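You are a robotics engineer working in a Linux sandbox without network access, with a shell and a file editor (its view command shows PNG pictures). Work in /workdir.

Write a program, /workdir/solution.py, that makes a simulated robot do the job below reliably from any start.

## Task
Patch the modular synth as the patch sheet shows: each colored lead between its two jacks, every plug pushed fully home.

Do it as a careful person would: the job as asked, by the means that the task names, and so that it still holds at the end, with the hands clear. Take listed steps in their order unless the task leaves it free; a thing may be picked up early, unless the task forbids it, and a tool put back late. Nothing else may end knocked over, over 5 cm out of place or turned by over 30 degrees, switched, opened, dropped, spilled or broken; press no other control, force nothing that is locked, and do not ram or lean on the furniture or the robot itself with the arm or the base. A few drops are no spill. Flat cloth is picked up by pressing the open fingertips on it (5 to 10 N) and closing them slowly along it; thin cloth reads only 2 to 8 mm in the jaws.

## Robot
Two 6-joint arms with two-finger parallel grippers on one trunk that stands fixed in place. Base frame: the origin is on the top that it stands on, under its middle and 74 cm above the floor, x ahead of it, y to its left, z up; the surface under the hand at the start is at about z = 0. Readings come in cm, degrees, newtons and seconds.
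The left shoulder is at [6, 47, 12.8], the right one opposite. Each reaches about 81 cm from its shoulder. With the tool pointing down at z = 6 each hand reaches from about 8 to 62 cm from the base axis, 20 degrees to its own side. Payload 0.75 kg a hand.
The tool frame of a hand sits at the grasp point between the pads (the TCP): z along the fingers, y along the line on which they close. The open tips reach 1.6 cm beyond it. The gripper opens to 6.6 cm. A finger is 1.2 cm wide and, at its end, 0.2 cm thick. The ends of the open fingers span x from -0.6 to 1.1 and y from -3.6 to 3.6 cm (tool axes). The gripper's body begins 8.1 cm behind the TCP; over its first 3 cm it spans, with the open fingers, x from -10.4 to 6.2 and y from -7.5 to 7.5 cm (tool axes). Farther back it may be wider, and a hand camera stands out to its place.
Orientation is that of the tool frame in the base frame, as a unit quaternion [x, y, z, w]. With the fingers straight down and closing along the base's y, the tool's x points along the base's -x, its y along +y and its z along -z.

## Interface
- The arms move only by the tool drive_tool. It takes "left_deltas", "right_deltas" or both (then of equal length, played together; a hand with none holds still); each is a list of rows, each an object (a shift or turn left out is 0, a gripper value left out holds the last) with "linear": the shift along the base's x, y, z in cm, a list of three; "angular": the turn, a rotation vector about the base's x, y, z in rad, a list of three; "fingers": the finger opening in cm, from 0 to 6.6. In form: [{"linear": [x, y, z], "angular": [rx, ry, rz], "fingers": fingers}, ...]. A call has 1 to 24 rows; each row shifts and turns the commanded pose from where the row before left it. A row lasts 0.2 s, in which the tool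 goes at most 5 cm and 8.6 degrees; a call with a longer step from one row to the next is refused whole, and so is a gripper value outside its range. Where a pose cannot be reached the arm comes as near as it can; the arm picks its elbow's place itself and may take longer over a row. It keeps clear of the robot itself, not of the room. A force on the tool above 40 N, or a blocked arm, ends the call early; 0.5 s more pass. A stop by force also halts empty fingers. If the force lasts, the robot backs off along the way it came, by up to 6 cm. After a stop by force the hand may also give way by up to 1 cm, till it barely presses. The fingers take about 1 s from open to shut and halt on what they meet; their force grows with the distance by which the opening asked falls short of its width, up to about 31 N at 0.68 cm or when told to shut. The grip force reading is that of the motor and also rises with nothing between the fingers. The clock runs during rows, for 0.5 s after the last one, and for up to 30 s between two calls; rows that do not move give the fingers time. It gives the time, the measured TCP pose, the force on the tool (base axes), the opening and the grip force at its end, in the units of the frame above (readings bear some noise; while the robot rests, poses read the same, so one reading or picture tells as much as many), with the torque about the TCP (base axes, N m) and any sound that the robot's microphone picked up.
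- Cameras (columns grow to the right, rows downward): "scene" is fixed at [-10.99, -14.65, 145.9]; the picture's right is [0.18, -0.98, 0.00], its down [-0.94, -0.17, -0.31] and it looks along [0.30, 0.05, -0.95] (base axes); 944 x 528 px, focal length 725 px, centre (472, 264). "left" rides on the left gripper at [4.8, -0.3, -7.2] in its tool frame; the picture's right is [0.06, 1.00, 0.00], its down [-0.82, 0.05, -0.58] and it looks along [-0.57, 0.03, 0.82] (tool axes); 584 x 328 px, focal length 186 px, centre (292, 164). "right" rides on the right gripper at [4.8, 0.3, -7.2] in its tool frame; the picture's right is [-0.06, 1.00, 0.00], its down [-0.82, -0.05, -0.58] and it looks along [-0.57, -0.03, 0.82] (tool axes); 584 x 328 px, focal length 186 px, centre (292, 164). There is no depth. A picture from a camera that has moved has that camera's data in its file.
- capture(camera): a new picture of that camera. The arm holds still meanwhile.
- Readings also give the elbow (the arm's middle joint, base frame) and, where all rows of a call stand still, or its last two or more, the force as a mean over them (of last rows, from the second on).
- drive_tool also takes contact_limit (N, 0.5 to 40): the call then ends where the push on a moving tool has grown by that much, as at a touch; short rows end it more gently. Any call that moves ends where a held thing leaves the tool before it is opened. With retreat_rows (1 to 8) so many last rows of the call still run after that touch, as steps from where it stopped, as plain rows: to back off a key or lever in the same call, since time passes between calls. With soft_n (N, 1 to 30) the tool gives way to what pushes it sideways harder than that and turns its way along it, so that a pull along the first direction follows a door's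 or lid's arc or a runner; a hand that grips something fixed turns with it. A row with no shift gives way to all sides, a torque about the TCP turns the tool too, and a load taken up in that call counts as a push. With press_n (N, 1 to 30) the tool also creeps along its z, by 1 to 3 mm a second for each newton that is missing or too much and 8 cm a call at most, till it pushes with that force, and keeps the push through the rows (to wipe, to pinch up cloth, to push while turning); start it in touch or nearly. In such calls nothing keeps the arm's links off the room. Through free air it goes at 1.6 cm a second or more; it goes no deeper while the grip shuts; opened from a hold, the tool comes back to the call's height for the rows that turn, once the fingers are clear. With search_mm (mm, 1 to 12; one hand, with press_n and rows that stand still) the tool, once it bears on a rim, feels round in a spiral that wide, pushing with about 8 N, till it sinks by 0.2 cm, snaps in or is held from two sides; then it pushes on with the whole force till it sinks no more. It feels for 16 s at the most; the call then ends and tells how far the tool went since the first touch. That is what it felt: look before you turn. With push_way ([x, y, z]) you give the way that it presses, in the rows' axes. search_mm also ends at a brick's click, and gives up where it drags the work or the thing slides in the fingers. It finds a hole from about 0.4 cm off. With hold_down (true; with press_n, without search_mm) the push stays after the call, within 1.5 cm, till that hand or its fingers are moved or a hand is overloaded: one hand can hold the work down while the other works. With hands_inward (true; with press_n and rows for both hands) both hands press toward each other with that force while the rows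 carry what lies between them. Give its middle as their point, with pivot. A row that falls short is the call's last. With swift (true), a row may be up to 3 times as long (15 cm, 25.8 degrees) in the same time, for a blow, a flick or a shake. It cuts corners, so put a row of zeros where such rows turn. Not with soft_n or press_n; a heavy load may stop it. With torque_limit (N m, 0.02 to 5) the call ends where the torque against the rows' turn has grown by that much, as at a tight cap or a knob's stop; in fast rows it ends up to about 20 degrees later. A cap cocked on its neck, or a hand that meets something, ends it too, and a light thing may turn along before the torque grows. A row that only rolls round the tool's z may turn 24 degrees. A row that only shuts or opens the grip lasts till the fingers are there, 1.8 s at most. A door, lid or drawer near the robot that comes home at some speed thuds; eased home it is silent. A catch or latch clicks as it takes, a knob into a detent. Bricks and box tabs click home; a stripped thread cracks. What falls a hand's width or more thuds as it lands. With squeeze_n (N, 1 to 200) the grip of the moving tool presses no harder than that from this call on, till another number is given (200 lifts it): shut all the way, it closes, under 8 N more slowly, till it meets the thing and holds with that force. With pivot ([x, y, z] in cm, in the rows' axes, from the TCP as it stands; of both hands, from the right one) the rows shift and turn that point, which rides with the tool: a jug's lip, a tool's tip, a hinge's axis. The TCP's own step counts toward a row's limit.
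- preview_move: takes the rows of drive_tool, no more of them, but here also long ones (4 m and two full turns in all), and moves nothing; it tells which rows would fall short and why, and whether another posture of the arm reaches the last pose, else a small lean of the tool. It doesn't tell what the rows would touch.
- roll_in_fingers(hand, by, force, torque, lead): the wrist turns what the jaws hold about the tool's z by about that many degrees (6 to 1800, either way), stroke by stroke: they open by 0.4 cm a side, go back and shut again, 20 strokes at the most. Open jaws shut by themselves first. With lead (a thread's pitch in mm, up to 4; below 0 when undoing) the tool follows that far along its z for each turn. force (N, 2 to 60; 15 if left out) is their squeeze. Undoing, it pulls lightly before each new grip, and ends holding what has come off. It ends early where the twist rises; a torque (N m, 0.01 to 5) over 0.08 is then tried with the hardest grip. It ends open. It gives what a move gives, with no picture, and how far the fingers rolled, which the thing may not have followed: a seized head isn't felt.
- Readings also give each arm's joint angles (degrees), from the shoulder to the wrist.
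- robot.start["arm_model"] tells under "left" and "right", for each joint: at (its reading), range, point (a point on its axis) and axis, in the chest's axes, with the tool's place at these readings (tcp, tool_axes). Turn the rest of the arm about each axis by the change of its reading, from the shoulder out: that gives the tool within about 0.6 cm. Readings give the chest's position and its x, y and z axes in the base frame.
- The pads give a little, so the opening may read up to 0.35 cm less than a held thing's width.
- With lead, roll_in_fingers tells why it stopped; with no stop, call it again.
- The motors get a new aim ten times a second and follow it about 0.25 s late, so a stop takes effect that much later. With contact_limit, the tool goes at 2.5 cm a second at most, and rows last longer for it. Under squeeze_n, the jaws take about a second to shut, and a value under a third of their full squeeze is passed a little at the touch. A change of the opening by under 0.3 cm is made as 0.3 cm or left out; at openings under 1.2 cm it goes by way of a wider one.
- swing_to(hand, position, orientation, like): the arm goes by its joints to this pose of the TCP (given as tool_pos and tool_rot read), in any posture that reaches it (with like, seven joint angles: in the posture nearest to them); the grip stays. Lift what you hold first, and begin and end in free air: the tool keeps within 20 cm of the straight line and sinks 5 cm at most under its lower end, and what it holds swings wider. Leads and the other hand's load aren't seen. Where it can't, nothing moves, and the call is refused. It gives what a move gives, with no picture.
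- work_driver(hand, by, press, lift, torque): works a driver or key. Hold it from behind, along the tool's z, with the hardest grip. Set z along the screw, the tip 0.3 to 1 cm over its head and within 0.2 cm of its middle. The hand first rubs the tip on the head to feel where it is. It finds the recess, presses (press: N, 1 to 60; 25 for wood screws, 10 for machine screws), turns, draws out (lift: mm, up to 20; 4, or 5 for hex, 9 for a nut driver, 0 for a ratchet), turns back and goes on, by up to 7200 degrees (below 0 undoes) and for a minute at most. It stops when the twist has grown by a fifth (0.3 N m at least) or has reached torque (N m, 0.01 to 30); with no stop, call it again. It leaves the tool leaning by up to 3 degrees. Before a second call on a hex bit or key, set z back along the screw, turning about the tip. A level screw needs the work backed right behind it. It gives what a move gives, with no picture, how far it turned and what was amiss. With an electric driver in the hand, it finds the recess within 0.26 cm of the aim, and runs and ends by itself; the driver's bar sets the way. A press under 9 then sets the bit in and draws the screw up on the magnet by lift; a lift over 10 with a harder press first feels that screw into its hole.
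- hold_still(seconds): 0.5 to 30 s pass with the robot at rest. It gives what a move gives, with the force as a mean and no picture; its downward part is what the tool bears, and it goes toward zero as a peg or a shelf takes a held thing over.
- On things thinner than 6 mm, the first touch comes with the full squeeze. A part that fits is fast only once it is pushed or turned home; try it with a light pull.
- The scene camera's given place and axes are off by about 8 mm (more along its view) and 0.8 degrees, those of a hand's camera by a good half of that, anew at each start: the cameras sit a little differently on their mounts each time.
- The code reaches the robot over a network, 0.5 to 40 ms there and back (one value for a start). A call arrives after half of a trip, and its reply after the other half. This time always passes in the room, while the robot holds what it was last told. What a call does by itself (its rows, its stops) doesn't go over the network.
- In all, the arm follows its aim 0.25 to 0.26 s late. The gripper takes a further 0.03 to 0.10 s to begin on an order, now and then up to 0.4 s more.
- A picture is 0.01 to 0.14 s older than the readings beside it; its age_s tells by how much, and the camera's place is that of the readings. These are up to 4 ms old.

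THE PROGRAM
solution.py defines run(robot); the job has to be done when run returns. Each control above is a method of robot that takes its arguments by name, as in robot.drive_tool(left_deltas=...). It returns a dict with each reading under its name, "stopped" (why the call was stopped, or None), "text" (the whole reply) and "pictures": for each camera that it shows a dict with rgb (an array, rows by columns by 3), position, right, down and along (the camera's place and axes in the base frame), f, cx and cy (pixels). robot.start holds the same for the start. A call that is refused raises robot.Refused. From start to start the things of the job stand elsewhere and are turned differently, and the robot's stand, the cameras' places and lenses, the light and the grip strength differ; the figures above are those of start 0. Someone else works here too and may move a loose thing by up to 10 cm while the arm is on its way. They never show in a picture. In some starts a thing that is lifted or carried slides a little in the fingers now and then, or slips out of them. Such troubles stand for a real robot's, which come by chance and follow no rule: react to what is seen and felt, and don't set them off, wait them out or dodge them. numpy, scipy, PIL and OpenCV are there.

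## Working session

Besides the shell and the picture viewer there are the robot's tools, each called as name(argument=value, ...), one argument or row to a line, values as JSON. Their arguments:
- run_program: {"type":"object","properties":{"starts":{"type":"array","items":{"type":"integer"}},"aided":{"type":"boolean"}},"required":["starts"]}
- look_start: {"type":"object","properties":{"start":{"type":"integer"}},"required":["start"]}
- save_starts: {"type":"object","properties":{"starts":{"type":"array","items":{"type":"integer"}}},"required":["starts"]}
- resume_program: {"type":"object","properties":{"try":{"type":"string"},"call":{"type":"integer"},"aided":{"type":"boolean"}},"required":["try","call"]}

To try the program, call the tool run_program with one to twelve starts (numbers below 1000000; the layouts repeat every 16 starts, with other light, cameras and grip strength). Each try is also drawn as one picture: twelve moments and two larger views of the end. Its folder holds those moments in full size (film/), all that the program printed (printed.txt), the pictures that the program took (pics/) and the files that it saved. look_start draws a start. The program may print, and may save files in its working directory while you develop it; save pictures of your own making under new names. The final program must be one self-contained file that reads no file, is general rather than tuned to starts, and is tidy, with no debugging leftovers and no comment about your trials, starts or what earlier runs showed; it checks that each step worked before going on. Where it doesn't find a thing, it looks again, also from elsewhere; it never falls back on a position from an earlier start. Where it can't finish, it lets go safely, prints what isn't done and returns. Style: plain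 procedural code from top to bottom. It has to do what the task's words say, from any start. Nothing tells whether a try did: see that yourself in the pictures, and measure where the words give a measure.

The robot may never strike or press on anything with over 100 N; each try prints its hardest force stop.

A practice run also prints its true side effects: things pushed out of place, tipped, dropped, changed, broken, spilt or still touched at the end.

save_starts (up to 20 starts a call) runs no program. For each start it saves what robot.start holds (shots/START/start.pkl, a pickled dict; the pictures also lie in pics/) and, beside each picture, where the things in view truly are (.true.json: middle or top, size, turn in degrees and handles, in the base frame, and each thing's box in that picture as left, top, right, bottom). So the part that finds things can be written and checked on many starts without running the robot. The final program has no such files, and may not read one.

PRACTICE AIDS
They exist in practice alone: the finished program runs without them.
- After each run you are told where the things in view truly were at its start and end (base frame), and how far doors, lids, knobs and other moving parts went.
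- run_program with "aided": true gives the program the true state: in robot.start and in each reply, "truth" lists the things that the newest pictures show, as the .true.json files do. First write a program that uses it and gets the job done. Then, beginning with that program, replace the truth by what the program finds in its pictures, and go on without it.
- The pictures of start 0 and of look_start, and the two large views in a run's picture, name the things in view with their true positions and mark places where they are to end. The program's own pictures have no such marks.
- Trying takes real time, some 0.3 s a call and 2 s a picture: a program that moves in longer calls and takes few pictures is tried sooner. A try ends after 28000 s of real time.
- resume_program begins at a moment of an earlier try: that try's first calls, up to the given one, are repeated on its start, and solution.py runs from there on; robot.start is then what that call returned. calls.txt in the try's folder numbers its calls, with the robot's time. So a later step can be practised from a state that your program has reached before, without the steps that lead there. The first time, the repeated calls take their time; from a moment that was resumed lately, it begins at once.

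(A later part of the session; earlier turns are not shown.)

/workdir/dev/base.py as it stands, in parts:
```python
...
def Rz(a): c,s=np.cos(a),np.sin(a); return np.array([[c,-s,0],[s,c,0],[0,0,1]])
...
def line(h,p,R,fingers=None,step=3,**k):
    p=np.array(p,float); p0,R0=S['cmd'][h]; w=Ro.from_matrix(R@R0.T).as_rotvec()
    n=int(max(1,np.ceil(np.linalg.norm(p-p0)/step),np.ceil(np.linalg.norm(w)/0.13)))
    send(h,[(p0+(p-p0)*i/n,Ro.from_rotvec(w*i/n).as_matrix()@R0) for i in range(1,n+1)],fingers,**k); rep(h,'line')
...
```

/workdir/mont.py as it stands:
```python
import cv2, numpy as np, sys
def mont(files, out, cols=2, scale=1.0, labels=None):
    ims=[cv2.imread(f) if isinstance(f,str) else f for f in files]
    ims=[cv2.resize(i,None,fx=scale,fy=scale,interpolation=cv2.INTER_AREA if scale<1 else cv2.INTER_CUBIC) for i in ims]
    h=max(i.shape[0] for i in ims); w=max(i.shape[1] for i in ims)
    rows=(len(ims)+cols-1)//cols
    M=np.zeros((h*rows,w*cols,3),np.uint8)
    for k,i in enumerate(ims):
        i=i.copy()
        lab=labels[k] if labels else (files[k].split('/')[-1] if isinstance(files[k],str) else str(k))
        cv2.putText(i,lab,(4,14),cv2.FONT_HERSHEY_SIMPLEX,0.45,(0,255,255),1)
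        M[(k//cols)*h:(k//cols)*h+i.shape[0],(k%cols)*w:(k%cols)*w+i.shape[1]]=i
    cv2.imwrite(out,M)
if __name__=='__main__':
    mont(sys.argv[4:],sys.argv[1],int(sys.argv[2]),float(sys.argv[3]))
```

View /workdir/v/a.png

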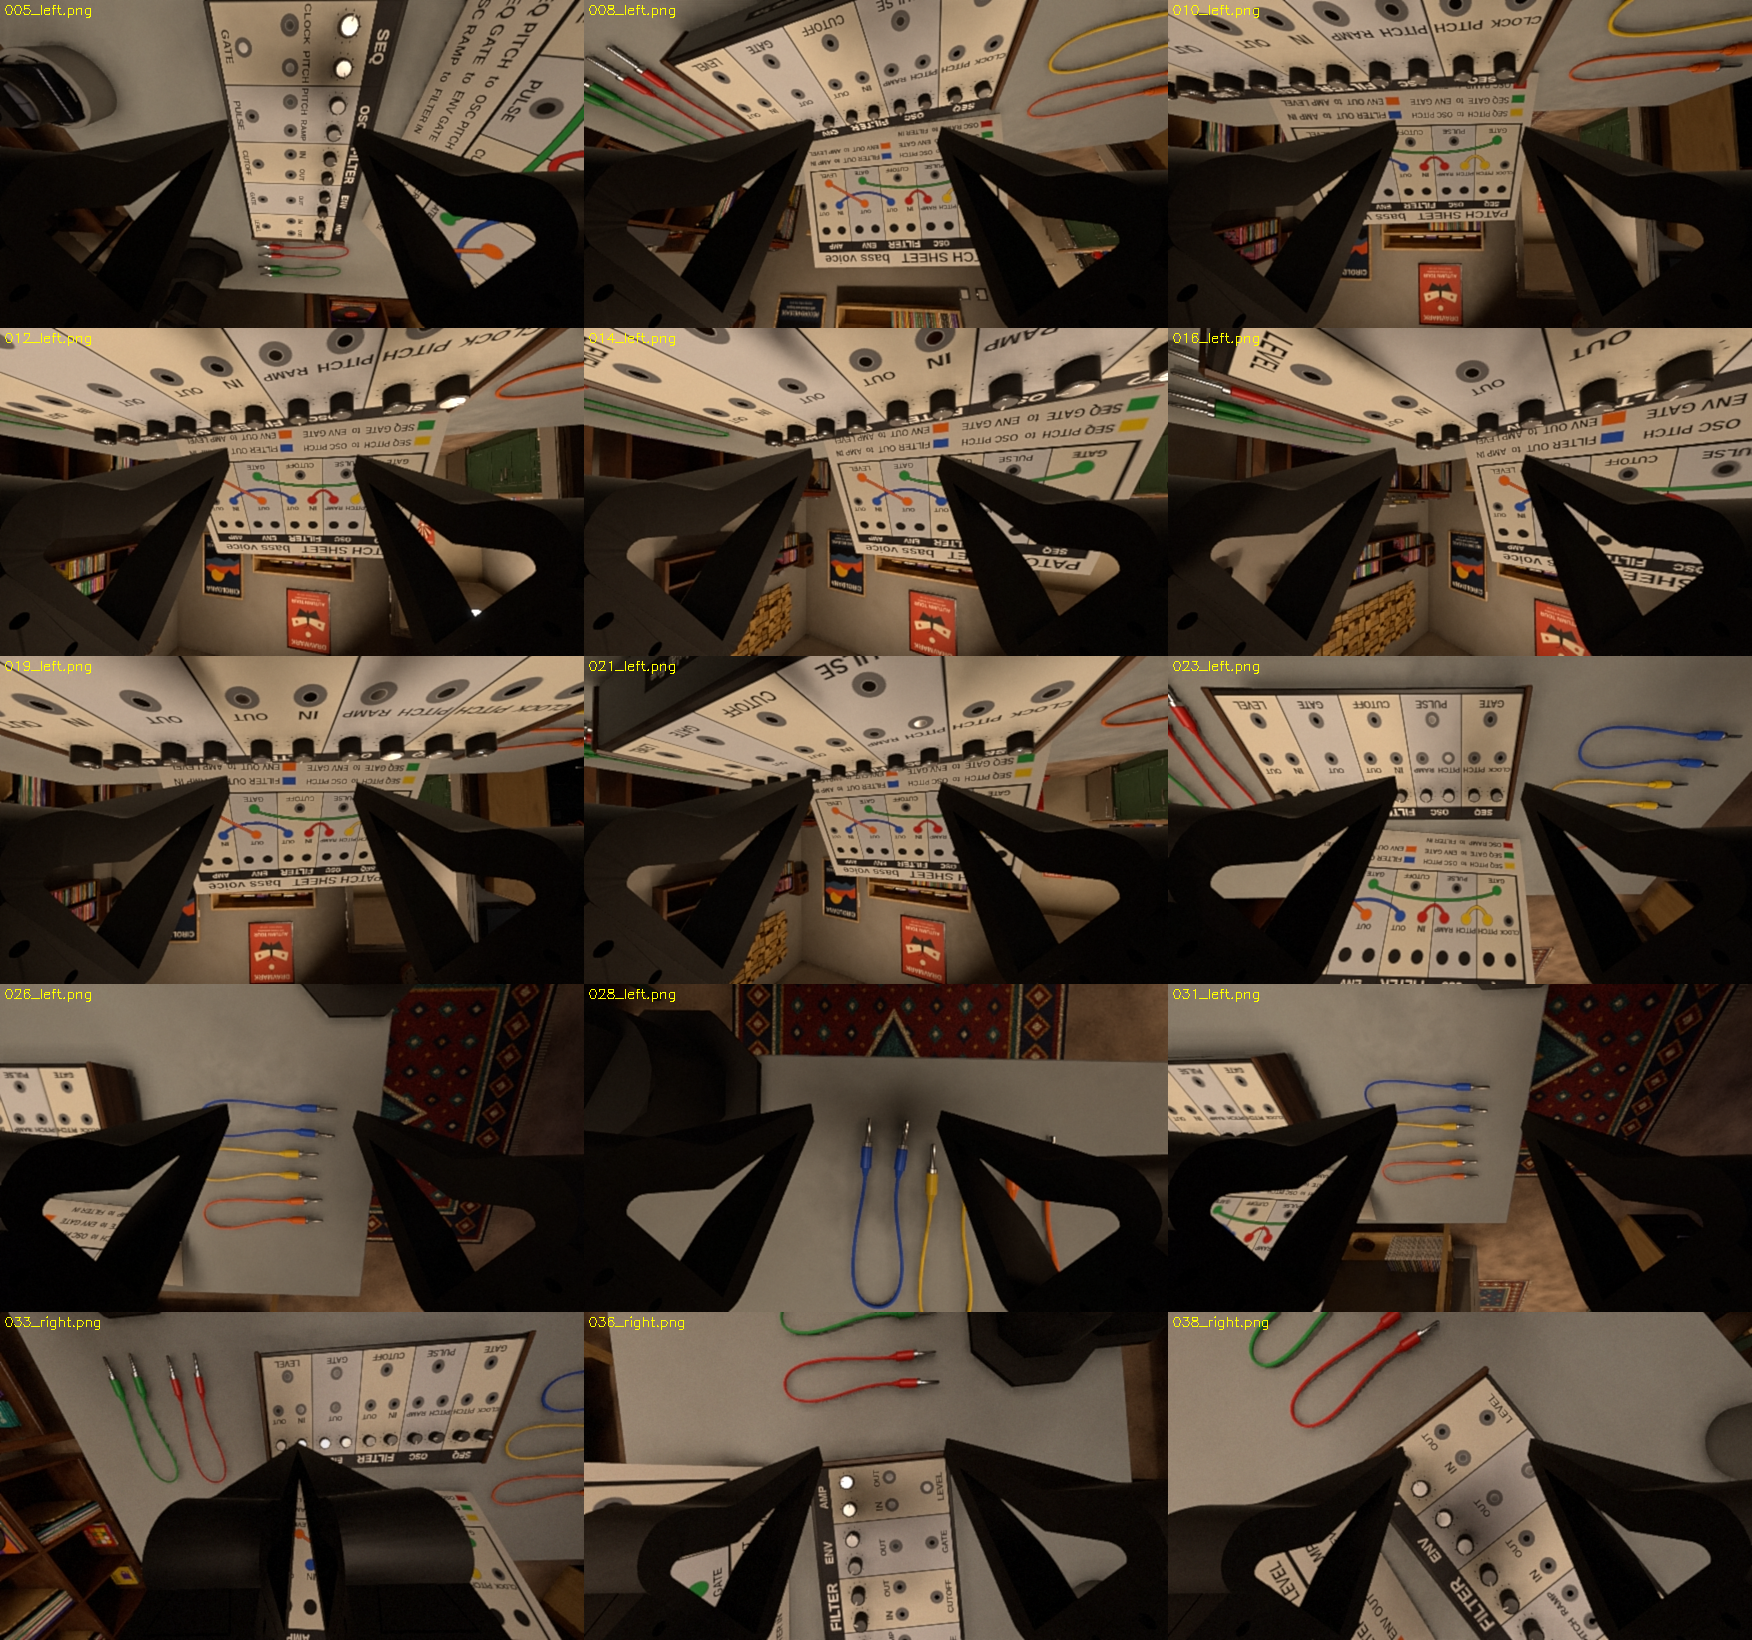

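View /workdir/v/b.png

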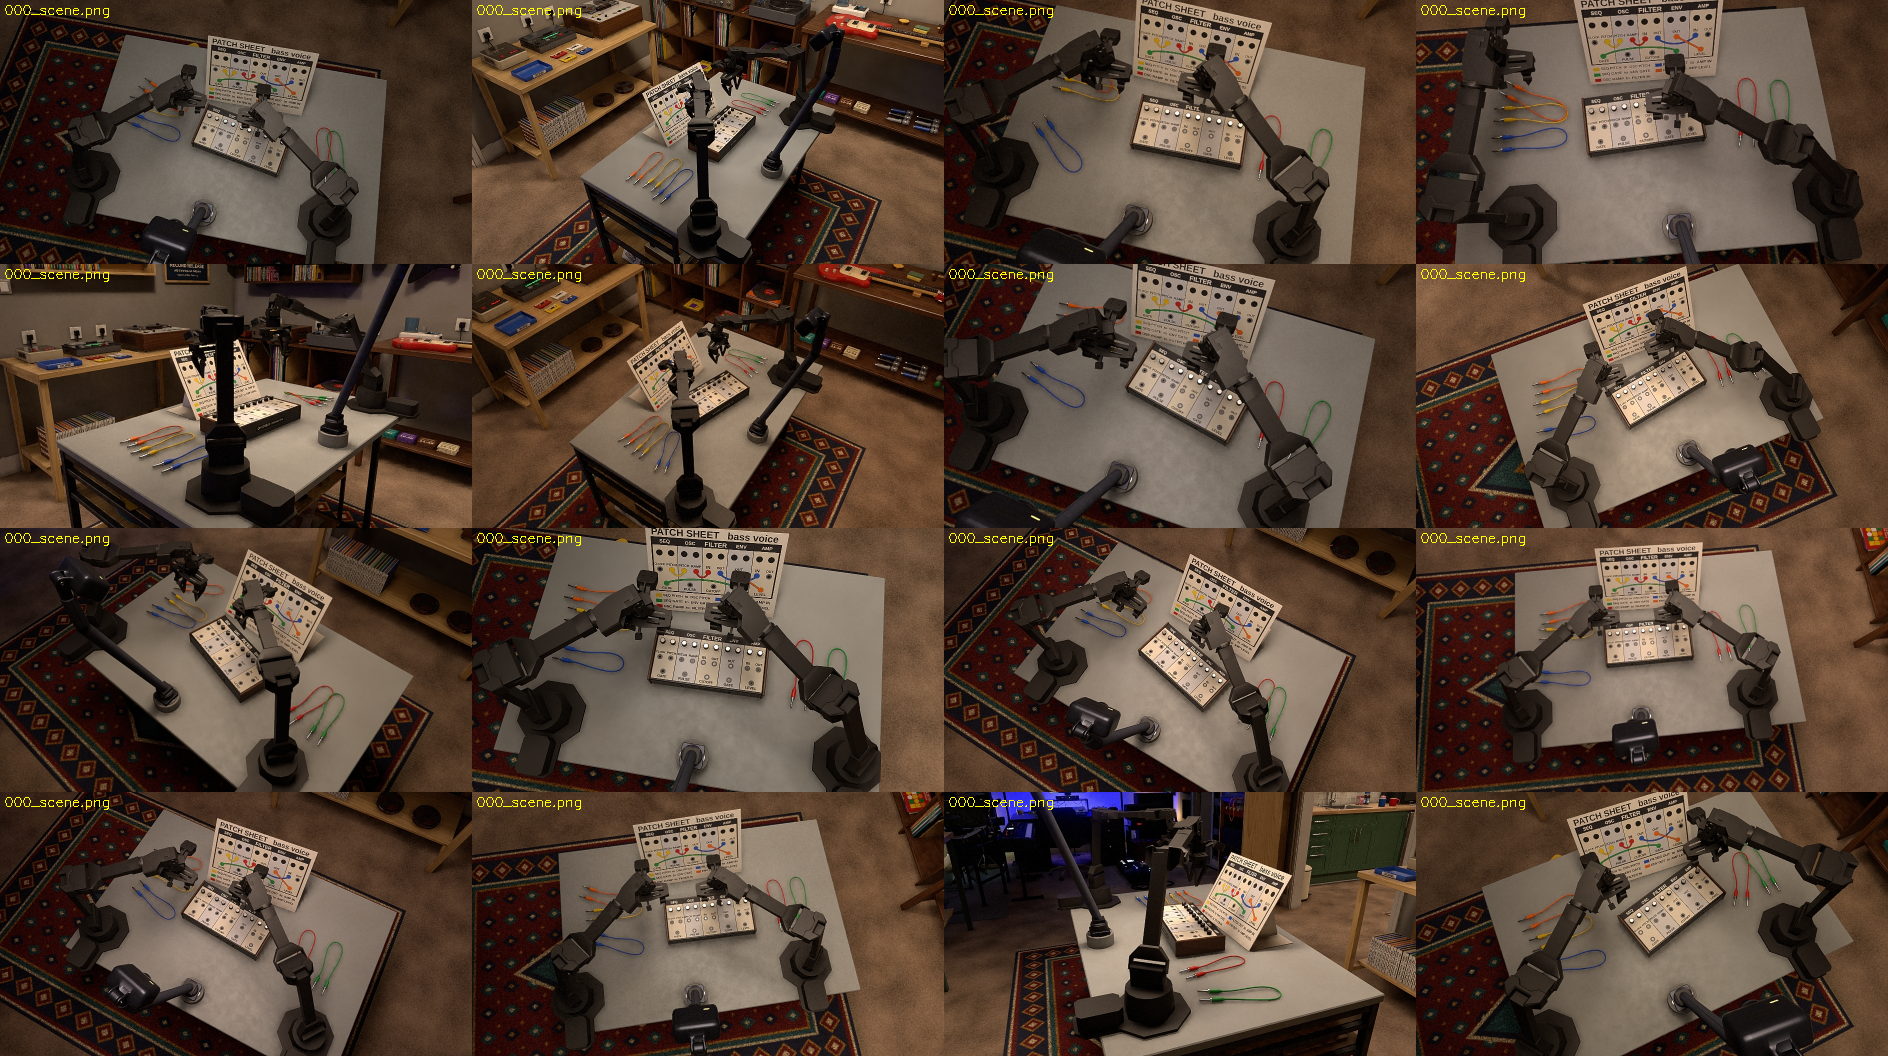

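```bash
cd /workdir; cat > dev/data.py <<'EOF'
import pickle, numpy as np, cv2, sys
sys.path.insert(0,'/workdir')
from mont import mont
def caps(run):
    L=pickle.load(open(f'/workdir/runs/{run}/log.pkl','rb'))
    return [(e[1],e[2]['pictures'][e[1]],e[3],e[2].get('truth')) for e in L if e[0]=='cap']
SY={'010_start1':(32.5,-9.1,0),'010_start3':(33.5,8.1,4),'010_start5':(30.2,-6.3,-16),'010_start6':(31.7,-11.6,-11),'004_start0':(31.3,-9.3,-10)}
EOF
cat > t4.py <<'EOF'
from dev.data import *
from dev.base import Rz
ims=[]
for run in ['010_start1','010_start5']:
  x,y,a=SY[run]
  for h,p,r,t in caps(run)[:20]:
    R=np.c_[p['right'],p['down'],p['along']]; c=np.array(p['position'])
    X,Y=np.meshgrid(np.arange(12,-12,-0.1),np.arange(22,-22,-0.1),indexing='ij')
    P=np.stack([X,Y,0*X],-1)@Rz(np.radians(a)).T+[x,y,6.2]
    Q=(P-c)@R; z=np.maximum(Q[...,2],1e-3)
    u=(Q[...,0]/z*p['f']+p['cx']-.5).astype('f4'); v=(Q[...,1]/z*p['f']+p['cy']-.5).astype('f4')
    im=cv2.remap(p['rgb'][...,::-1].copy(),u,v,cv2.INTER_LINEAR)
    for jx,jy in [(-1.2,k) for k in (15.75,12.25,8.75,5.25,1.75,-1.75,-7,-12.25,-15.75)]+[(-5.8,k) for k in (14,7,0,-7,-14)]:
        cv2.circle(im,(int((22-jy)*10),int((12-jx)*10)),8,(0,0,255),1)
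    ims.append(im)
mont(ims[:32],'v/a.png',4,1.0)
print(p.keys(), p['rgb'].dtype)
EOF
python3 t4.py
```

```text
dict_keys(['position', 'right', 'down', 'along', 'f', 'cx', 'cy', 'age_s', 'rgb']) uint8
```

View /workdir/v/a.png

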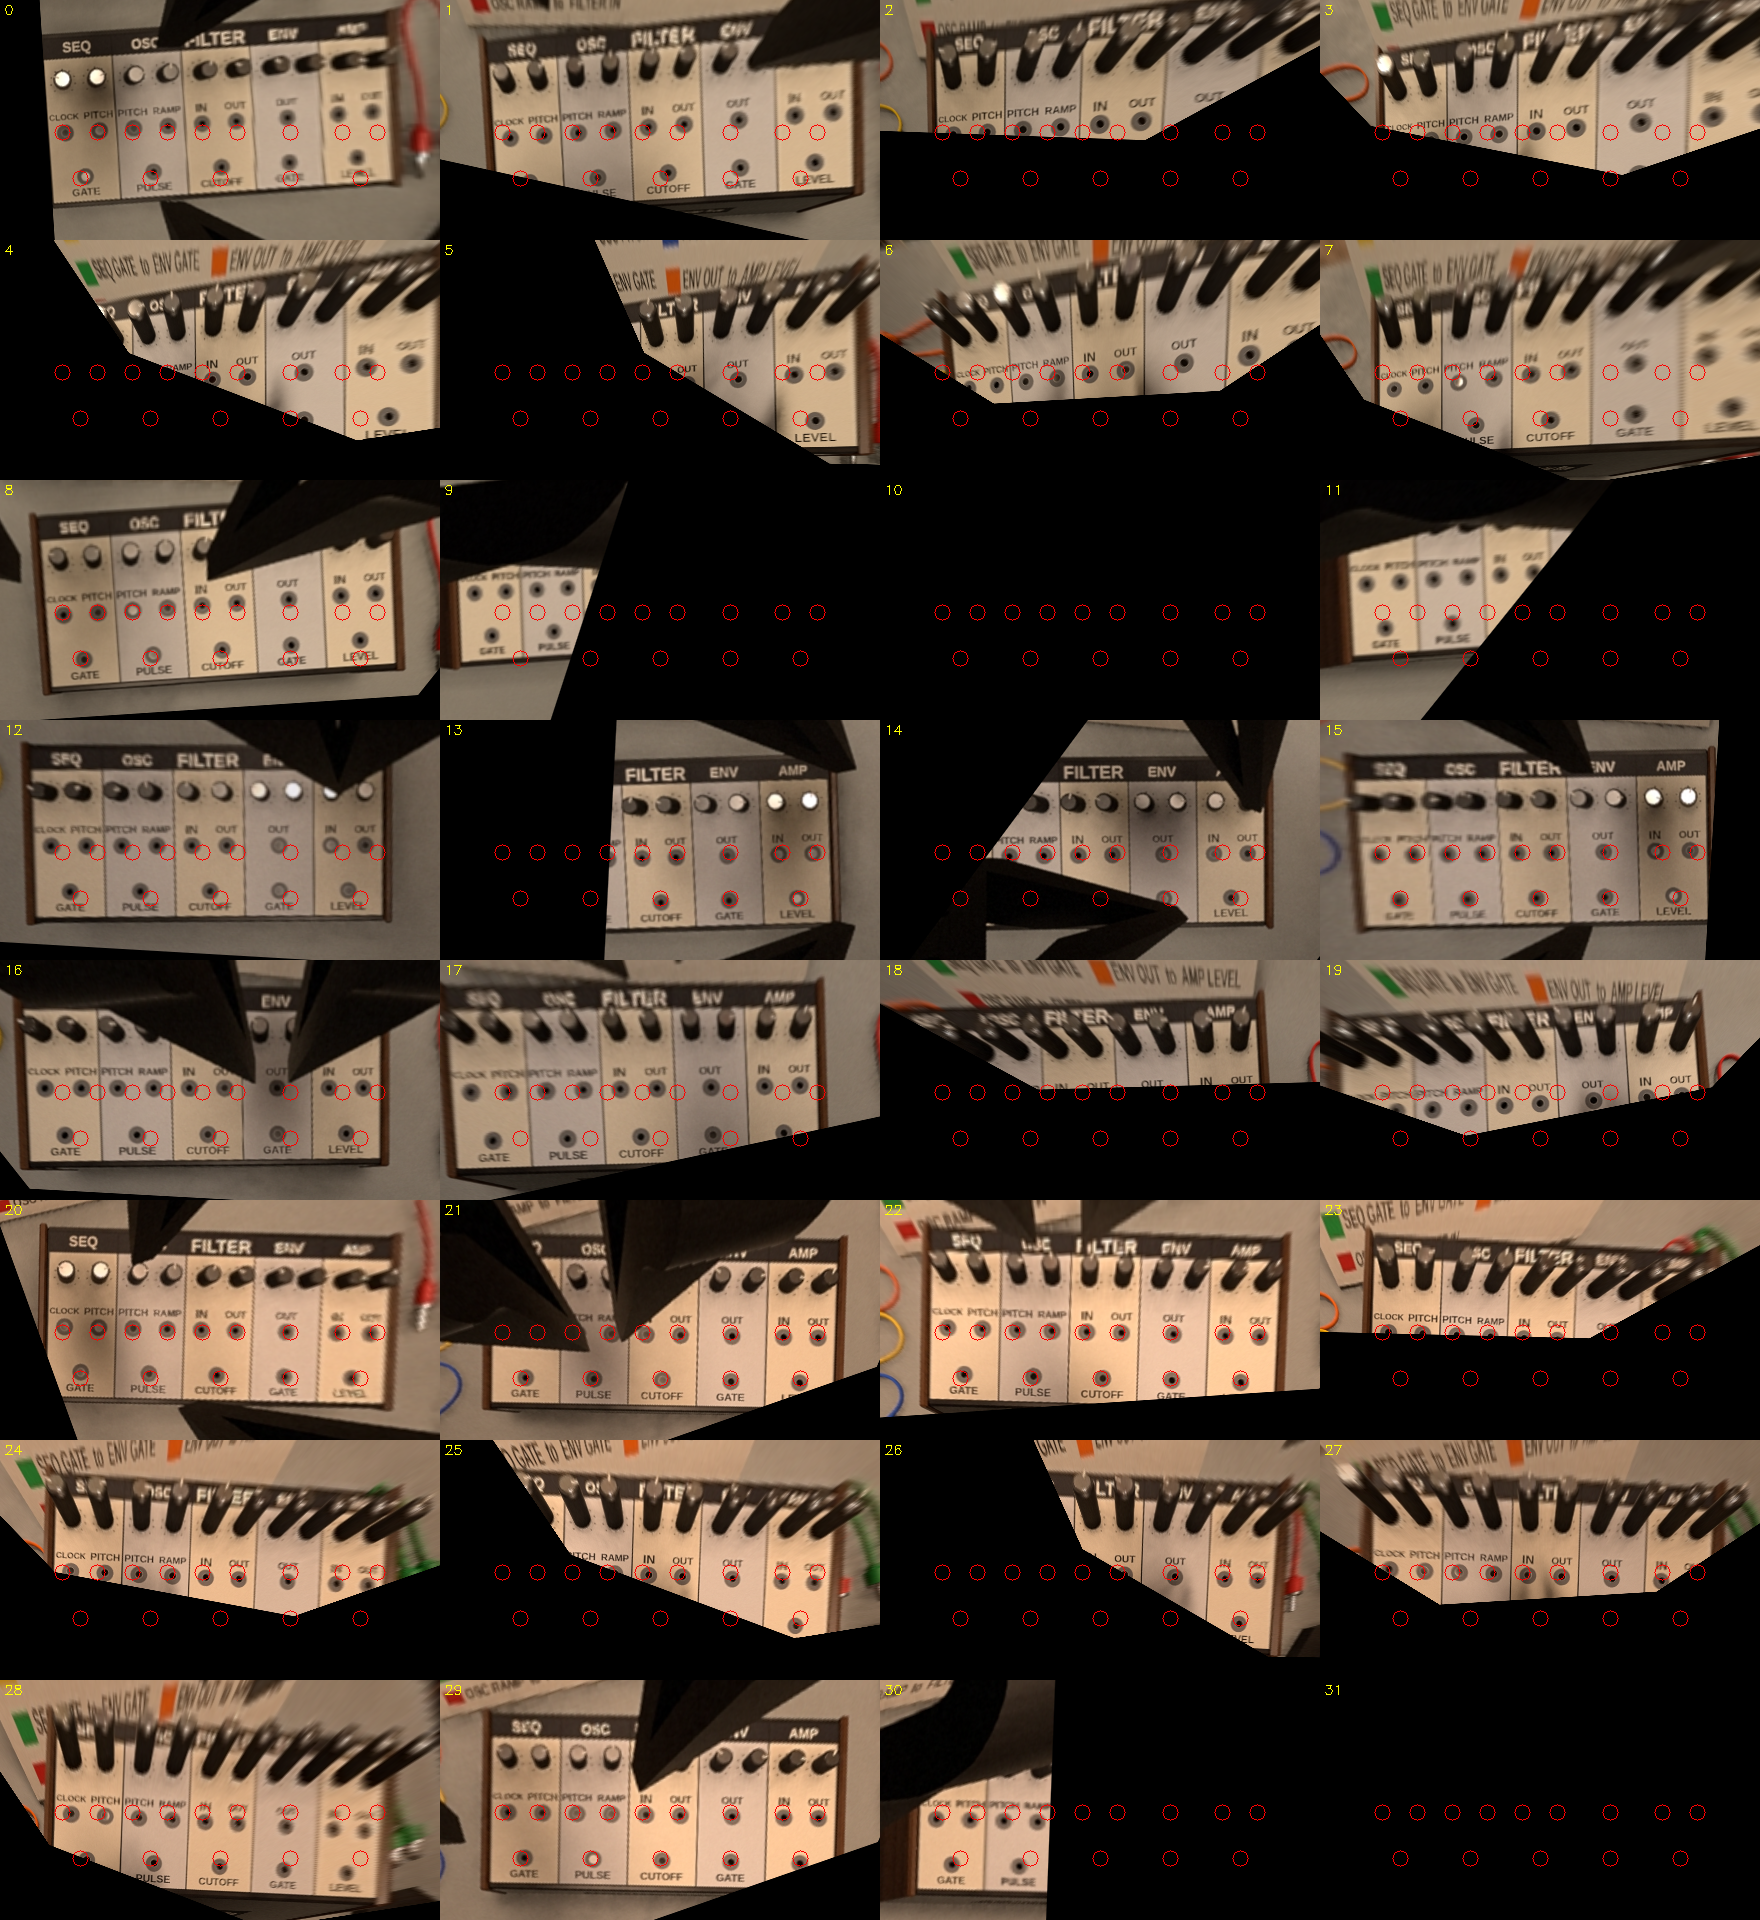

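```bash
cd /workdir; cat > dev/panel.py <<'EOF'
import numpy as np, cv2
from scipy.spatial.transform import Rotation as Ro
PANEL_Z=6.2
UPPER,LOWER=-1.2,-5.8
JACKS={'SEQ CLOCK':(UPPER,15.75),'SEQ PITCH':(UPPER,12.25),'SEQ GATE':(LOWER,14),'OSC PITCH':(UPPER,8.75),'OSC RAMP':(UPPER,5.25),'OSC PULSE':(LOWER,7),
 'FILTER IN':(UPPER,1.75),'FILTER OUT':(UPPER,-1.75),'FILTER CUTOFF':(LOWER,0),'ENV OUT':(UPPER,-7),'ENV GATE':(LOWER,-7),'AMP IN':(UPPER,-12.25),'AMP OUT':(UPPER,-15.75),'AMP LEVEL':(LOWER,-14)}
KNOBS=[(4.0,y) for y in np.arange(-15.75,16,3.5)]
RING=0.85; KNOB=0.9
def Rz(a): c,s=np.cos(a),np.sin(a); return np.array([[c,-s,0],[s,c,0],[0,0,1]])
def project(pic,c,R,P):
    Q=(P-c)@R; z=np.maximum(Q[...,2:],1e-3)
    return Q[...,:2]/z*pic['f']+[pic['cx']-.5,pic['cy']-.5]
def sample(img,uv):
    m=np.clip(uv,-10,5000).astype('f4'); sh=m.shape[:-1]
    if m.ndim!=3: m=m.reshape(1,-1,2)
    o=cv2.remap(img,m,None,cv2.INTER_LINEAR,borderValue=(np.nan,)*4)
    return o.reshape(sh+img.shape[2:])
def loggrey(pic): return np.log(pic['rgb'].astype('f4').mean(2)+12)
def highpass(a,s):
    ok=np.isfinite(a).astype('f4'); a=np.nan_to_num(a)
    b=lambda k: cv2.GaussianBlur(a,(0,0),k)/(cv2.GaussianBlur(ok,(0,0),k)+1e-6)
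    return np.tanh((b(s/5)-b(s))/0.2)*ok
def drawn(c,step,scale,turn):
    n,m=int(14/step),int(24/step); T=np.full((2*n*4,2*m*4),0,'f4')
    A=Rz(turn)[:2,:2]*scale
    px=lambda P:np.round((np.array([2*m*4,2*n*4])/2-.5-(np.array(P,float)@A.T)[...,::-1]/step*4)).astype(int)
    k=scale/step*4
    box=lambda x0,x1,y0,y1,v:cv2.fillConvexPoly(T,px([(x0,y0),(x0,y1),(x1,y1),(x1,y0)]),v)
    T[:]=-.3; box(-9.1,9.1,-18.5,18.5,-1.2); box(-8.3,6.3,-17.5,17.5,0)
    for y in (-10.5,-3.5,3.5,10.5): box(-8.3,6.3,y-.05,y+.05,-1.2)
    for j in JACKS.values(): cv2.circle(T,tuple(px(j)),int(RING*k),-.8,-1)
    for j in KNOBS:
        top=np.array(j)+(j-c[:2])*1.3/max(c[2]-1.3,1)
        cv2.line(T,tuple(px(j)),tuple(px(top)),-1.2,int(2*KNOB*k))
    return cv2.resize(T,(2*m,2*n),interpolation=cv2.INTER_AREA)
def coarse(pic,c,R,reach,turns,scales,step=.2):
    n,m=int((14+reach)/step),int((24+reach)/step)
    X,Y=np.meshgrid((n-.5-np.arange(2*n))*step,(m-.5-np.arange(2*m))*step,indexing='ij')
    g=loggrey(pic); a=sample(g,project(pic,c,R,np.stack([X,Y,0*X],-1)))
    d=np.sqrt((X-c[0])**2+(Y-c[1])**2+c[2]**2)
    a=highpass(a,1/step)*np.clip(c[2]/d*2.5,0,1).astype('f4')
    best=(-1e9,)
    for t in turns:
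        for s in scales:
            r=cv2.matchTemplate(a,highpass(drawn(c,step,s,t),1/step),cv2.TM_CCORR)/s
            i,j=np.unravel_index(r.argmax(),r.shape)
            if r[i,j]>best[0]: best=(r[i,j],t,s,((r.shape[0]-1)/2-i)*step,((r.shape[1]-1)/2-j)*step)
    v,t,s,x,y=best
    return Rz(-t)@(c-[x,y,0])/s,Rz(-t)@R
def marks(c):
    P,N,K=[],[],[]
    for k,j in enumerate(JACKS.values()):
        for a in np.arange(16)*np.pi/8:
            n=np.array([np.cos(a),np.sin(a)]); P.append(j+RING*n); N.append(n); K.append(k)
    for x in np.arange(-7.9,6.1,.5):
        for y in (-10.5,-3.5,3.5,10.5): P.append((x,y)); N.append((0,1)); K.append(-1)
        for y in (-1,1): P.append((x,17.5*y)); N.append((0,-y)); K.append(-2)
    for y in np.arange(-17,17.1,.5):
        P.append((-8.3,y)); N.append((1,0)); K.append(-3)
        e=np.array([6.3,y]); t=np.linspace(0,min(1,1.5/c[2]),8)[:,None,None]
        if np.linalg.norm(e+t*(c[:2]-e)-KNOBS,axis=2).min()>KNOB+.25: P.append(e); N.append((-1,0)); K.append(-4)
    for j in KNOBS:
        d=c[:2]-j
        if np.linalg.norm(d)>.5*c[2]:
            for a in np.arctan2(d[1],d[0])+np.linspace(-1,1,5):
                n=np.array([np.cos(a),np.sin(a)]); P.append(j+KNOB*n); N.append(n); K.append(-5)
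    z=np.zeros((len(P),1))
    return np.hstack([P,z]),np.hstack([N,z]),np.array(K)
def refine(pic,c,R,c0,R0,sig_c=2.,sig_r=.05,spans=(.7,.5,.3,.2,.2),dbg=None):
    g=pic['rgb'].astype('f4').mean(2); g=cv2.GaussianBlur(g,(0,0),.6)
    P,N,K=marks(c); T=np.c_[-N[:,1],N[:,0],N[:,2]]
    for span in spans:
        u=project(pic,c,R,P); t=project(pic,c,R,P+.01*T)-u
        n=np.c_[t[:,1],-t[:,0]]/(np.linalg.norm(t,axis=1)[:,None]+1e-9)
        gain=((project(pic,c,R,P+.01*N)-u)*n).sum(1)/.01; n*=np.sign(gain)[:,None]; gain=np.abs(gain)
        off=np.arange(-14,14.1,.5); prof=sample(g,u[:,None]+off[:,None]*n[:,None])
        lo,mid,hi=prof[:,:-6],prof[:,3:-3],prof[:,6:]; off=off[3:-3]
        level=np.fmax.reduce(prof[:,18:-18],axis=1)[:,None]+15
        resp=np.where(K[:,None]==-1,(np.minimum(lo,hi)-mid)*2,prof[:,4:-2]-prof[:,2:-4]+.3*(hi-lo))/level
        resp=np.nan_to_num(resp); wide=np.clip(gain*span,1.2,11)[:,None]
        peak=np.zeros(resp.shape,bool); peak[:,1:-1]=(resp[:,1:-1]>=resp[:,2:])&(resp[:,1:-1]>resp[:,:-2])
        sc=np.minimum(resp,.3)*peak*(np.abs(off)<=wide)*np.exp(-.5*(off/wide)**2)
        i=np.clip(sc.argmax(1),1,len(off)-2); k=np.arange(len(P))
        a,b,d=resp[k,i-1],resp[k,i],resp[k,i+1]
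        seen=np.isfinite(prof[:,22:-22]).all(1)&(gain>1.3)&(((P-c)@R)[:,2]>2)&(level[:,0]>50)
        ok=seen&(sc[k,i]>.06)
        o=off[i]+.25*(a-d)/np.minimum(a-2*b+d,-1e-6)
        m=(u+o[:,None]*n)[ok]
        for _ in range(4):
            f=lambda x:((project(pic,c+x[:3],Ro.from_rotvec(x[3:]).as_matrix()@R,P[ok])-m)*n[ok]).sum(1)
            r=f(np.zeros(6)); J=np.stack([(f(e*1e-4)-r)/1e-4 for e in np.eye(6)],1)
            s=.35+gain[ok]*.03; w=1/s**2/(1+(r/(s+gain[ok]*(span-.2)*.4))**2/2)**2/4
            pw=np.r_[[1/sig_c**2]*3,[1/sig_r**2]*3]; pr=np.r_[c-c0,Ro.from_matrix(R@R0.T).as_rotvec()]
            H=J.T@(J*w[:,None]); x=-np.linalg.solve(H+np.diag(pw),J.T@(w*r)+pw*pr)
            c=c+x[:3]; R=Ro.from_rotvec(x[3:]).as_matrix()@R
    good=np.zeros(len(P),bool); good[ok]=np.abs(r)<2*s
    if dbg is not None: dbg.update(u=project(pic,c,R,P),good=good,seen=seen,K=K,res=r/gain[ok],ok=ok,gain=gain,P=P)
    rings=sum(good[K==k].sum()>=10 for k in range(len(JACKS)))
    return c,R,H,rings,good.sum()/max(seen.sum(),1)
EOF
cat > t5.py <<'EOF'
from dev.data import *
from dev.panel import *
import time
np.set_printoptions(suppress=True,precision=2,linewidth=200)
ims=[]; out=[]; RES=[]
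for run in SY:
  x,y,a=SY[run]; A=Rz(np.radians(a))
  for k,(h,p,r,t) in enumerate(caps(run)):
    if h=='scene': continue
    R0=A.T@np.c_[p['right'],p['down'],p['along']]; c0=A.T@(np.array(p['position'])-[x,y,6.2])
    u=project(p,c0,R0,np.array([j+(0,) for j in JACKS.values()]))
    if ((u>0)&(u<[584,200])).all(1).sum()<3 or c0[2]<3: continue
    t0=time.time()
    c,R=coarse(p,c0,R0,3.5,np.radians([-6,-3,0,3,6]),[.88,.94,1,1.06,1.12,1.19]); d={}
    c,R,H,n,q=refine(p,c,R,c0,R0,spans=(.9,.9,.7,.7,.5,.3,.2,.2),dbg=d)
    print(run,k,h,n,round(q,2),c-c0,np.degrees(Ro.from_matrix(R@R0.T).as_rotvec()),round(time.time()-t0,2))
    im=cv2.resize(p['rgb'][:200,:,::-1],None,fx=1,fy=1).copy()
    for (a_,b_),g,s in zip(d['u'],d['good'],d['seen']):
        if s and 0<=b_<199 and 0<=a_<583: im[int(b_+.5),int(a_+.5)]=(0,255,0) if g else (0,0,255)
    ims.append(im); out.append((run,h,c,R,H,n,q,r,p['position'],np.c_[p['right'],p['down'],p['along']]))
    if n>=3 and q>.6: RES.append(np.c_[d['K'][d['ok']],d['res'],d['gain'][d['ok']],d['P'][d['ok']]])
pickle.dump(out,open('v/poses.pkl','wb'))
mont(ims[:24],'v/a.png',3,1.0)
RES=np.vstack(RES)
for k in range(-5,14):
    m=(RES[:,0]==k)&(RES[:,2]>6); m2=m&(RES[:,2]>12); print(k,m.sum(),np.median(RES[m,1]).round(3),np.median(RES[m2,1]).round(3))
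EOF
python3 t5.py
```

```text
010_start1 0 left 14 0.95 [0.45 0.24 0.36] [-0.26  1.16 -3.88] 0.21
010_start1 1 left 13 0.95 [0.43 0.44 0.59] [ 2.31  1.86 -2.77] 0.19
010_start1 2 left 4 0.89 [0.16 0.41 0.6 ] [ 3.57  2.22 -0.11] 0.18
010_start1 3 left 7 0.89 [0.32 0.67 0.35] [ 3.62  0.91 -0.17] 0.18
010_start1 4 left 1 0.26 [ 0.94 -1.83  0.26] [ 2.02  0.47 -3.16] 0.14
010_start1 5 left 4 0.93 [0.52 0.67 0.43] [ 3.19 -0.17 -0.71] 0.2
010_start1 6 left 7 0.91 [0.32 0.52 0.39] [ 3.57  2.3  -1.32] 0.2
010_start1 7 left 13 0.93 [0.45 0.28 0.5 ] [3.3  0.21 0.03] 0.2
010_start1 8 left 14 0.96 [0.55 0.57 0.42] [-0.08  1.65 -3.97] 0.21
010_start1 9 left 6 0.97 [0.13 0.29 0.26] [-2.56  0.95 -3.48] 0.2
010_start1 11 left 7 0.89 [0.15 0.34 0.16] [-1.07  1.49 -4.23] 0.2
010_start1 12 right 14 0.96 [ 0.14 -0.84  0.5 ] [-0.7   1.72 -0.25] 0.21
010_start1 13 right 8 0.98 [ 0.56 -0.62  0.49] [ 0.11  1.13 -1.73] 0.21
010_start1 14 right 9 0.86 [ 0.59 -0.65  0.68] [-0.62  1.16 -0.61] 0.21
010_start1 15 right 14 0.95 [ 0.56 -0.79  0.2 ] [-0.04  2.03 -1.04] 0.21
010_start1 16 right 14 0.95 [ 0.17 -0.73  0.37] [-1.36  1.76 -0.64] 0.21
010_start1 17 right 14 0.93 [ 0.29 -0.87 -0.08] [-1.38  1.45 -2.25] 0.22
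010_start1 19 right 5 0.88 [ 0.72 -1.08 -0.15] [-0.23 -0.51 -3.58] 0.19
010_start1 20 right 6 0.89 [ 0.84 -1.11 -0.25] [ 0.03 -0.37 -3.49] 0.17
010_start1 21 right 5 0.91 [ 0.92 -1.09 -0.22] [ 0.07 -0.31 -3.49] 0.19
010_start1 22 right 7 0.91 [ 0.6  -0.9  -0.22] [-0.56 -0.34 -2.64] 0.14
010_start1 23 right 13 0.92 [ 0.95 -0.8  -0.17] [ 0.09 -0.69 -3.7 ] 0.15
010_start1 24 right 14 0.94 [ 0.2  -0.71  0.18] [-1.37  1.45 -0.87] 0.14
010_start1 25 right 10 0.91 [ 0.18 -0.36  0.56] [ 0.04  1.39 -0.43] 0.14
010_start1 26 right 5 0.95 [ 0.31 -0.37  0.63] [ 0.7   1.34 -0.82] 0.14
010_start1 27 right 12 0.91 [ 0.41 -0.44  0.35] [ 0.2   2.39 -0.48] 0.15
010_start3 0 left 14 0.98 [ 0.24 -0.03  0.14] [ 2.44 -0.17  0.23] 0.15
010_start3 1 left 9 0.97 [ 0.34 -0.23  0.77] [ 2.71 -0.51  0.52] 0.17
010_start3 2 left 14 0.96 [0.4  0.2  0.39] [ 2.71 -0.12 -0.18] 0.17
010_start3 3 left 14 0.94 [0.36 0.08 0.09] [ 2.32 -0.75 -0.18] 0.17
010_start3 4 left 12 0.96 [0.53 0.03 0.09] [ 1.82 -1.24  0.38] 0.15
010_start3 6 left 5 0.93 [ 0.53 -0.15  0.2 ] [ 0.97 -2.23 -0.05] 0.18
010_start3 7 left 5 0.93 [ 0.55 -0.12  0.13] [ 0.82 -2.24 -0.05] 0.14
010_start3 8 left 4 0.94 [ 0.59 -0.08  0.08] [ 0.83 -2.11  0.01] 0.13
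010_start3 9 left 6 0.91 [ 0.53 -0.2   0.24] [ 1.04 -2.19 -0.19] 0.15
010_start3 10 left 13 0.96 [ 0.64 -0.25  0.21] [ 0.56 -2.29 -0.17] 0.15
010_start3 11 left 14 0.96 [0.36 0.05 0.09] [ 2.42 -0.57  0.1 ] 0.15
010_start3 12 left 9 0.94 [ 0.16 -0.03  0.3 ] [ 2.23  0.83 -0.12] 0.15
010_start3 14 left 10 0.91 [0.24 0.03 0.22] [2.23 1.07 0.24] 0.14
010_start3 15 right 14 0.93 [-0.66  0.54 -0.61] [-0.91 -0.79 -1.73] 0.15
010_start3 16 right 14 0.93 [ 0.16  0.91 -0.35] [ 0.91 -0.07 -0.86] 0.15
010_start3 17 right 0 0.85 [ 0.17  0.93 -0.03] [1.16 0.56 0.37] 0.16
010_start3 18 right 8 0.87 [-0.01  0.91 -0.13] [1.19 0.43 0.45] 0.15
010_start3 19 right 7 0.88 [-0.16  0.94 -0.16] [1.03 0.57 0.42] 0.13
010_start3 20 right 5 0.93 [-0.32  0.92 -0.2 ] [0.77 0.63 0.25] 0.17
010_start3 21 right 7 0.88 [ 0.16  0.85 -0.13] [ 1.53 -0.1   0.44] 0.14
010_start3 22 right 13 0.87 [-0.14  1.   -0.16] [0.99 0.68 0.4 ] 0.15
010_start3 23 right 14 0.94 [ 0.29  0.8  -0.65] [ 0.16 -0.19 -1.68] 0.14
010_start3 24 right 3 0.89 [ 0.35  0.38 -1.16] [-0.42 -0.02 -1.44] 0.14
010_start3 26 right 5 0.86 [ 0.84  0.37 -0.89] [ 0.06  0.33 -1.45] 0.14
010_start5 0 left 14 0.95 [-0.11  0.23  0.48] [-0.46  1.34  1.3 ] 0.15
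010_start5 1 left 11 0.9 [0.43 0.17 0.58] [0.03 1.03 1.03] 0.14
010_start5 2 left 14 0.95 [0.15 0.03 0.44] [-0.15  1.04  1.55] 0.14
010_start5 3 left 0 0.89 [-0.09  0.19  0.37] [-0.32  0.54  2.11] 0.14
010_start5 4 left 9 0.91 [-0.06  0.3   0.35] [-0.52  0.49  2.04] 0.14
010_start5 5 left 6 0.91 [0.04 0.37 0.31] [-0.56  0.64  1.94] 0.14
010_start5 6 left 4 0.93 [0.09 0.44 0.32] [-0.5   0.84  1.85] 0.14
010_start5 7 left 8 0.91 [0.09 0.2  0.31] [-0.43  0.52  1.76] 0.14
010_start5 8 left 13 0.95 [-0.01  0.25  0.35] [-0.58  0.41  2.15] 0.16
010_start5 9 left 14 0.95 [0.42 0.16 0.56] [0.05 0.95 1.14] 0.14
010_start5 10 left 6 0.97 [0.25 0.04 0.32] [-0.89  0.73  1.15] 0.14
010_start5 12 left 7 0.92 [ 0.03 -0.16  0.44] [-0.81  0.75  1.07] 0.14
010_start5 13 right 14 0.96 [ 0.04 -0.86  1.04] [2.32 1.68 4.75] 0.14
010_start5 14 right 9 0.95 [ 0.67 -0.25  0.87] [0.57 3.94 3.68] 0.14
010_start5 15 right 8 0.94 [ 0.73 -0.42  1.09] [2.17 4.06 3.54] 0.14
010_start5 16 right 14 0.94 [ 0.77 -0.66  0.74] [1.4  1.62 4.42] 0.15
010_start5 17 right 14 0.95 [-0.12 -0.85  1.06] [0.98 1.98 4.52] 0.15
010_start5 18 right 12 0.92 [-0.25 -1.23  0.51] [-1.63  1.15  4.  ] 0.14
010_start5 20 right 1 0.26 [-0.97 -2.35  0.2 ] [-1.5   1.02  5.25] 0.14
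010_start5 21 right 8 0.91 [-0.42 -1.4  -0.05] [-3.44  0.45  2.24] 0.15
010_start5 22 right 6 0.92 [-0.29 -1.45 -0.01] [-3.   -0.09  2.3 ] 0.14
010_start5 23 right 2 0.29 [-0.53  1.52 -0.28] [-0.88  1.29  6.49] 0.13
010_start5 24 right 13 0.91 [-0.37 -1.36 -0.06] [-3.78  0.4   1.94] 0.14
010_start5 25 right 14 0.98 [-0.16 -0.84  0.97] [1.14 1.77 4.56] 0.15
010_start5 26 right 13 0.83 [ 0.09 -0.6   0.88] [3.46 0.95 4.11] 0.14
010_start5 27 right 0 0.37 [-1.16  1.74 -0.53] [ 2.77 -0.51  1.82] 0.14
010_start5 28 right 14 0.9 [ 0.01 -0.66  0.46] [2.05 0.91 4.93] 0.15
010_start6 0 left 14 0.94 [-0.78 -0.53  0.22] [-3.18  2.12  1.22] 0.14
010_start6 1 left 7 0.89 [-1.37 -0.19 -0.04] [-3.13  3.58  1.58] 0.15
010_start6 2 left 10 0.9 [-1.34  0.06 -0.15] [-2.99  3.5   1.18] 0.21
010_start6 3 left 2 0.33 [-1.65 -0.45 -0.08] [-0.06  2.68  1.56] 0.22
010_start6 4 left 1 0.27 [-0.62  3.39 -0.47] [-2.03  2.07  2.25] 0.22
010_start6 5 left 10 0.91 [-1.   -0.23 -0.25] [-3.13  2.82  0.55] 0.22
010_start6 6 left 14 0.91 [-1.4   0.02 -0.08] [-2.55  4.08  1.72] 0.23
010_start6 7 left 4 0.93 [-0.13  0.1  -0.38] [-2.96 -1.16  3.1 ] 0.22
010_start6 9 left 3 0.61 [-0.35  2.81  1.3 ] [-2.41 -0.03  3.21] 0.22
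010_start6 10 right 14 0.98 [ 0.29  0.14 -0.36] [-1.64 -0.44 -0.74] 0.23
010_start6 11 right 7 0.94 [ 0.02 -0.09 -0.11] [-0.45 -1.44 -0.62] 0.22
010_start6 12 right 7 0.96 [-0.04  0.01 -0.11] [-1.22 -1.55 -0.12] 0.18
010_start6 13 right 14 0.95 [ 0.05 -0.   -0.27] [-0.63 -0.35 -0.8 ] 0.14
010_start6 14 right 14 0.92 [ 0.39  0.1  -0.35] [-1.4  -0.61 -0.65] 0.2
010_start6 15 right 12 0.94 [ 0.59  0.19 -0.22] [-0.34 -0.57 -1.15] 0.22
010_start6 17 right 7 0.9 [0.72 0.31 0.03] [ 0.85 -0.99 -0.88] 0.21
010_start6 18 right 6 0.92 [ 0.6   0.33 -0.02] [ 0.79 -0.84 -0.8 ] 0.21
010_start6 19 right 5 0.93 [ 0.51  0.37 -0.03] [ 0.81 -0.58 -0.8 ] 0.21
010_start6 20 right 5 0.9 [0.73 0.23 0.05] [ 0.59 -1.17 -0.57] 0.22
010_start6 21 right 12 0.93 [0.72 0.37 0.03] [ 0.93 -0.86 -0.77] 0.22
010_start6 22 right 14 0.96 [ 0.44  0.1  -0.36] [-1.44 -0.6  -0.84] 0.22
010_start6 23 right 11 0.89 [ 0.32  0.3  -0.32] [-1.92 -0.1  -0.48] 0.21
010_start6 24 right 4 0.92 [ 0.07  0.21 -0.2 ] [-1.74 -0.23 -0.23] 0.21
010_start6 25 right 12 0.92 [ 0.51  0.17 -0.38] [-1.35  0.15 -0.93] 0.22
-5 1291 0.095 0.064
-4 975 0.011 0.012
-3 2900 0.014 0.01
-2 1782 -0.031 -0.045
-1 5576 0.0 -0.0
0 666 0.004 -0.001
1 825 0.003 -0.003
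2 641 0.004 0.001
3 990 0.001 -0.006
4 1075 0.0 -0.006
5 719 0.003 -0.002
6 1099 0.002 -0.006
7 1088 0.002 -0.007
8 772 0.005 -0.0
9 1026 0.006 0.001
10 716 0.004 -0.001
11 960 0.001 -0.004
12 799 0.003 -0.002
13 738 0.005 -0.001
```

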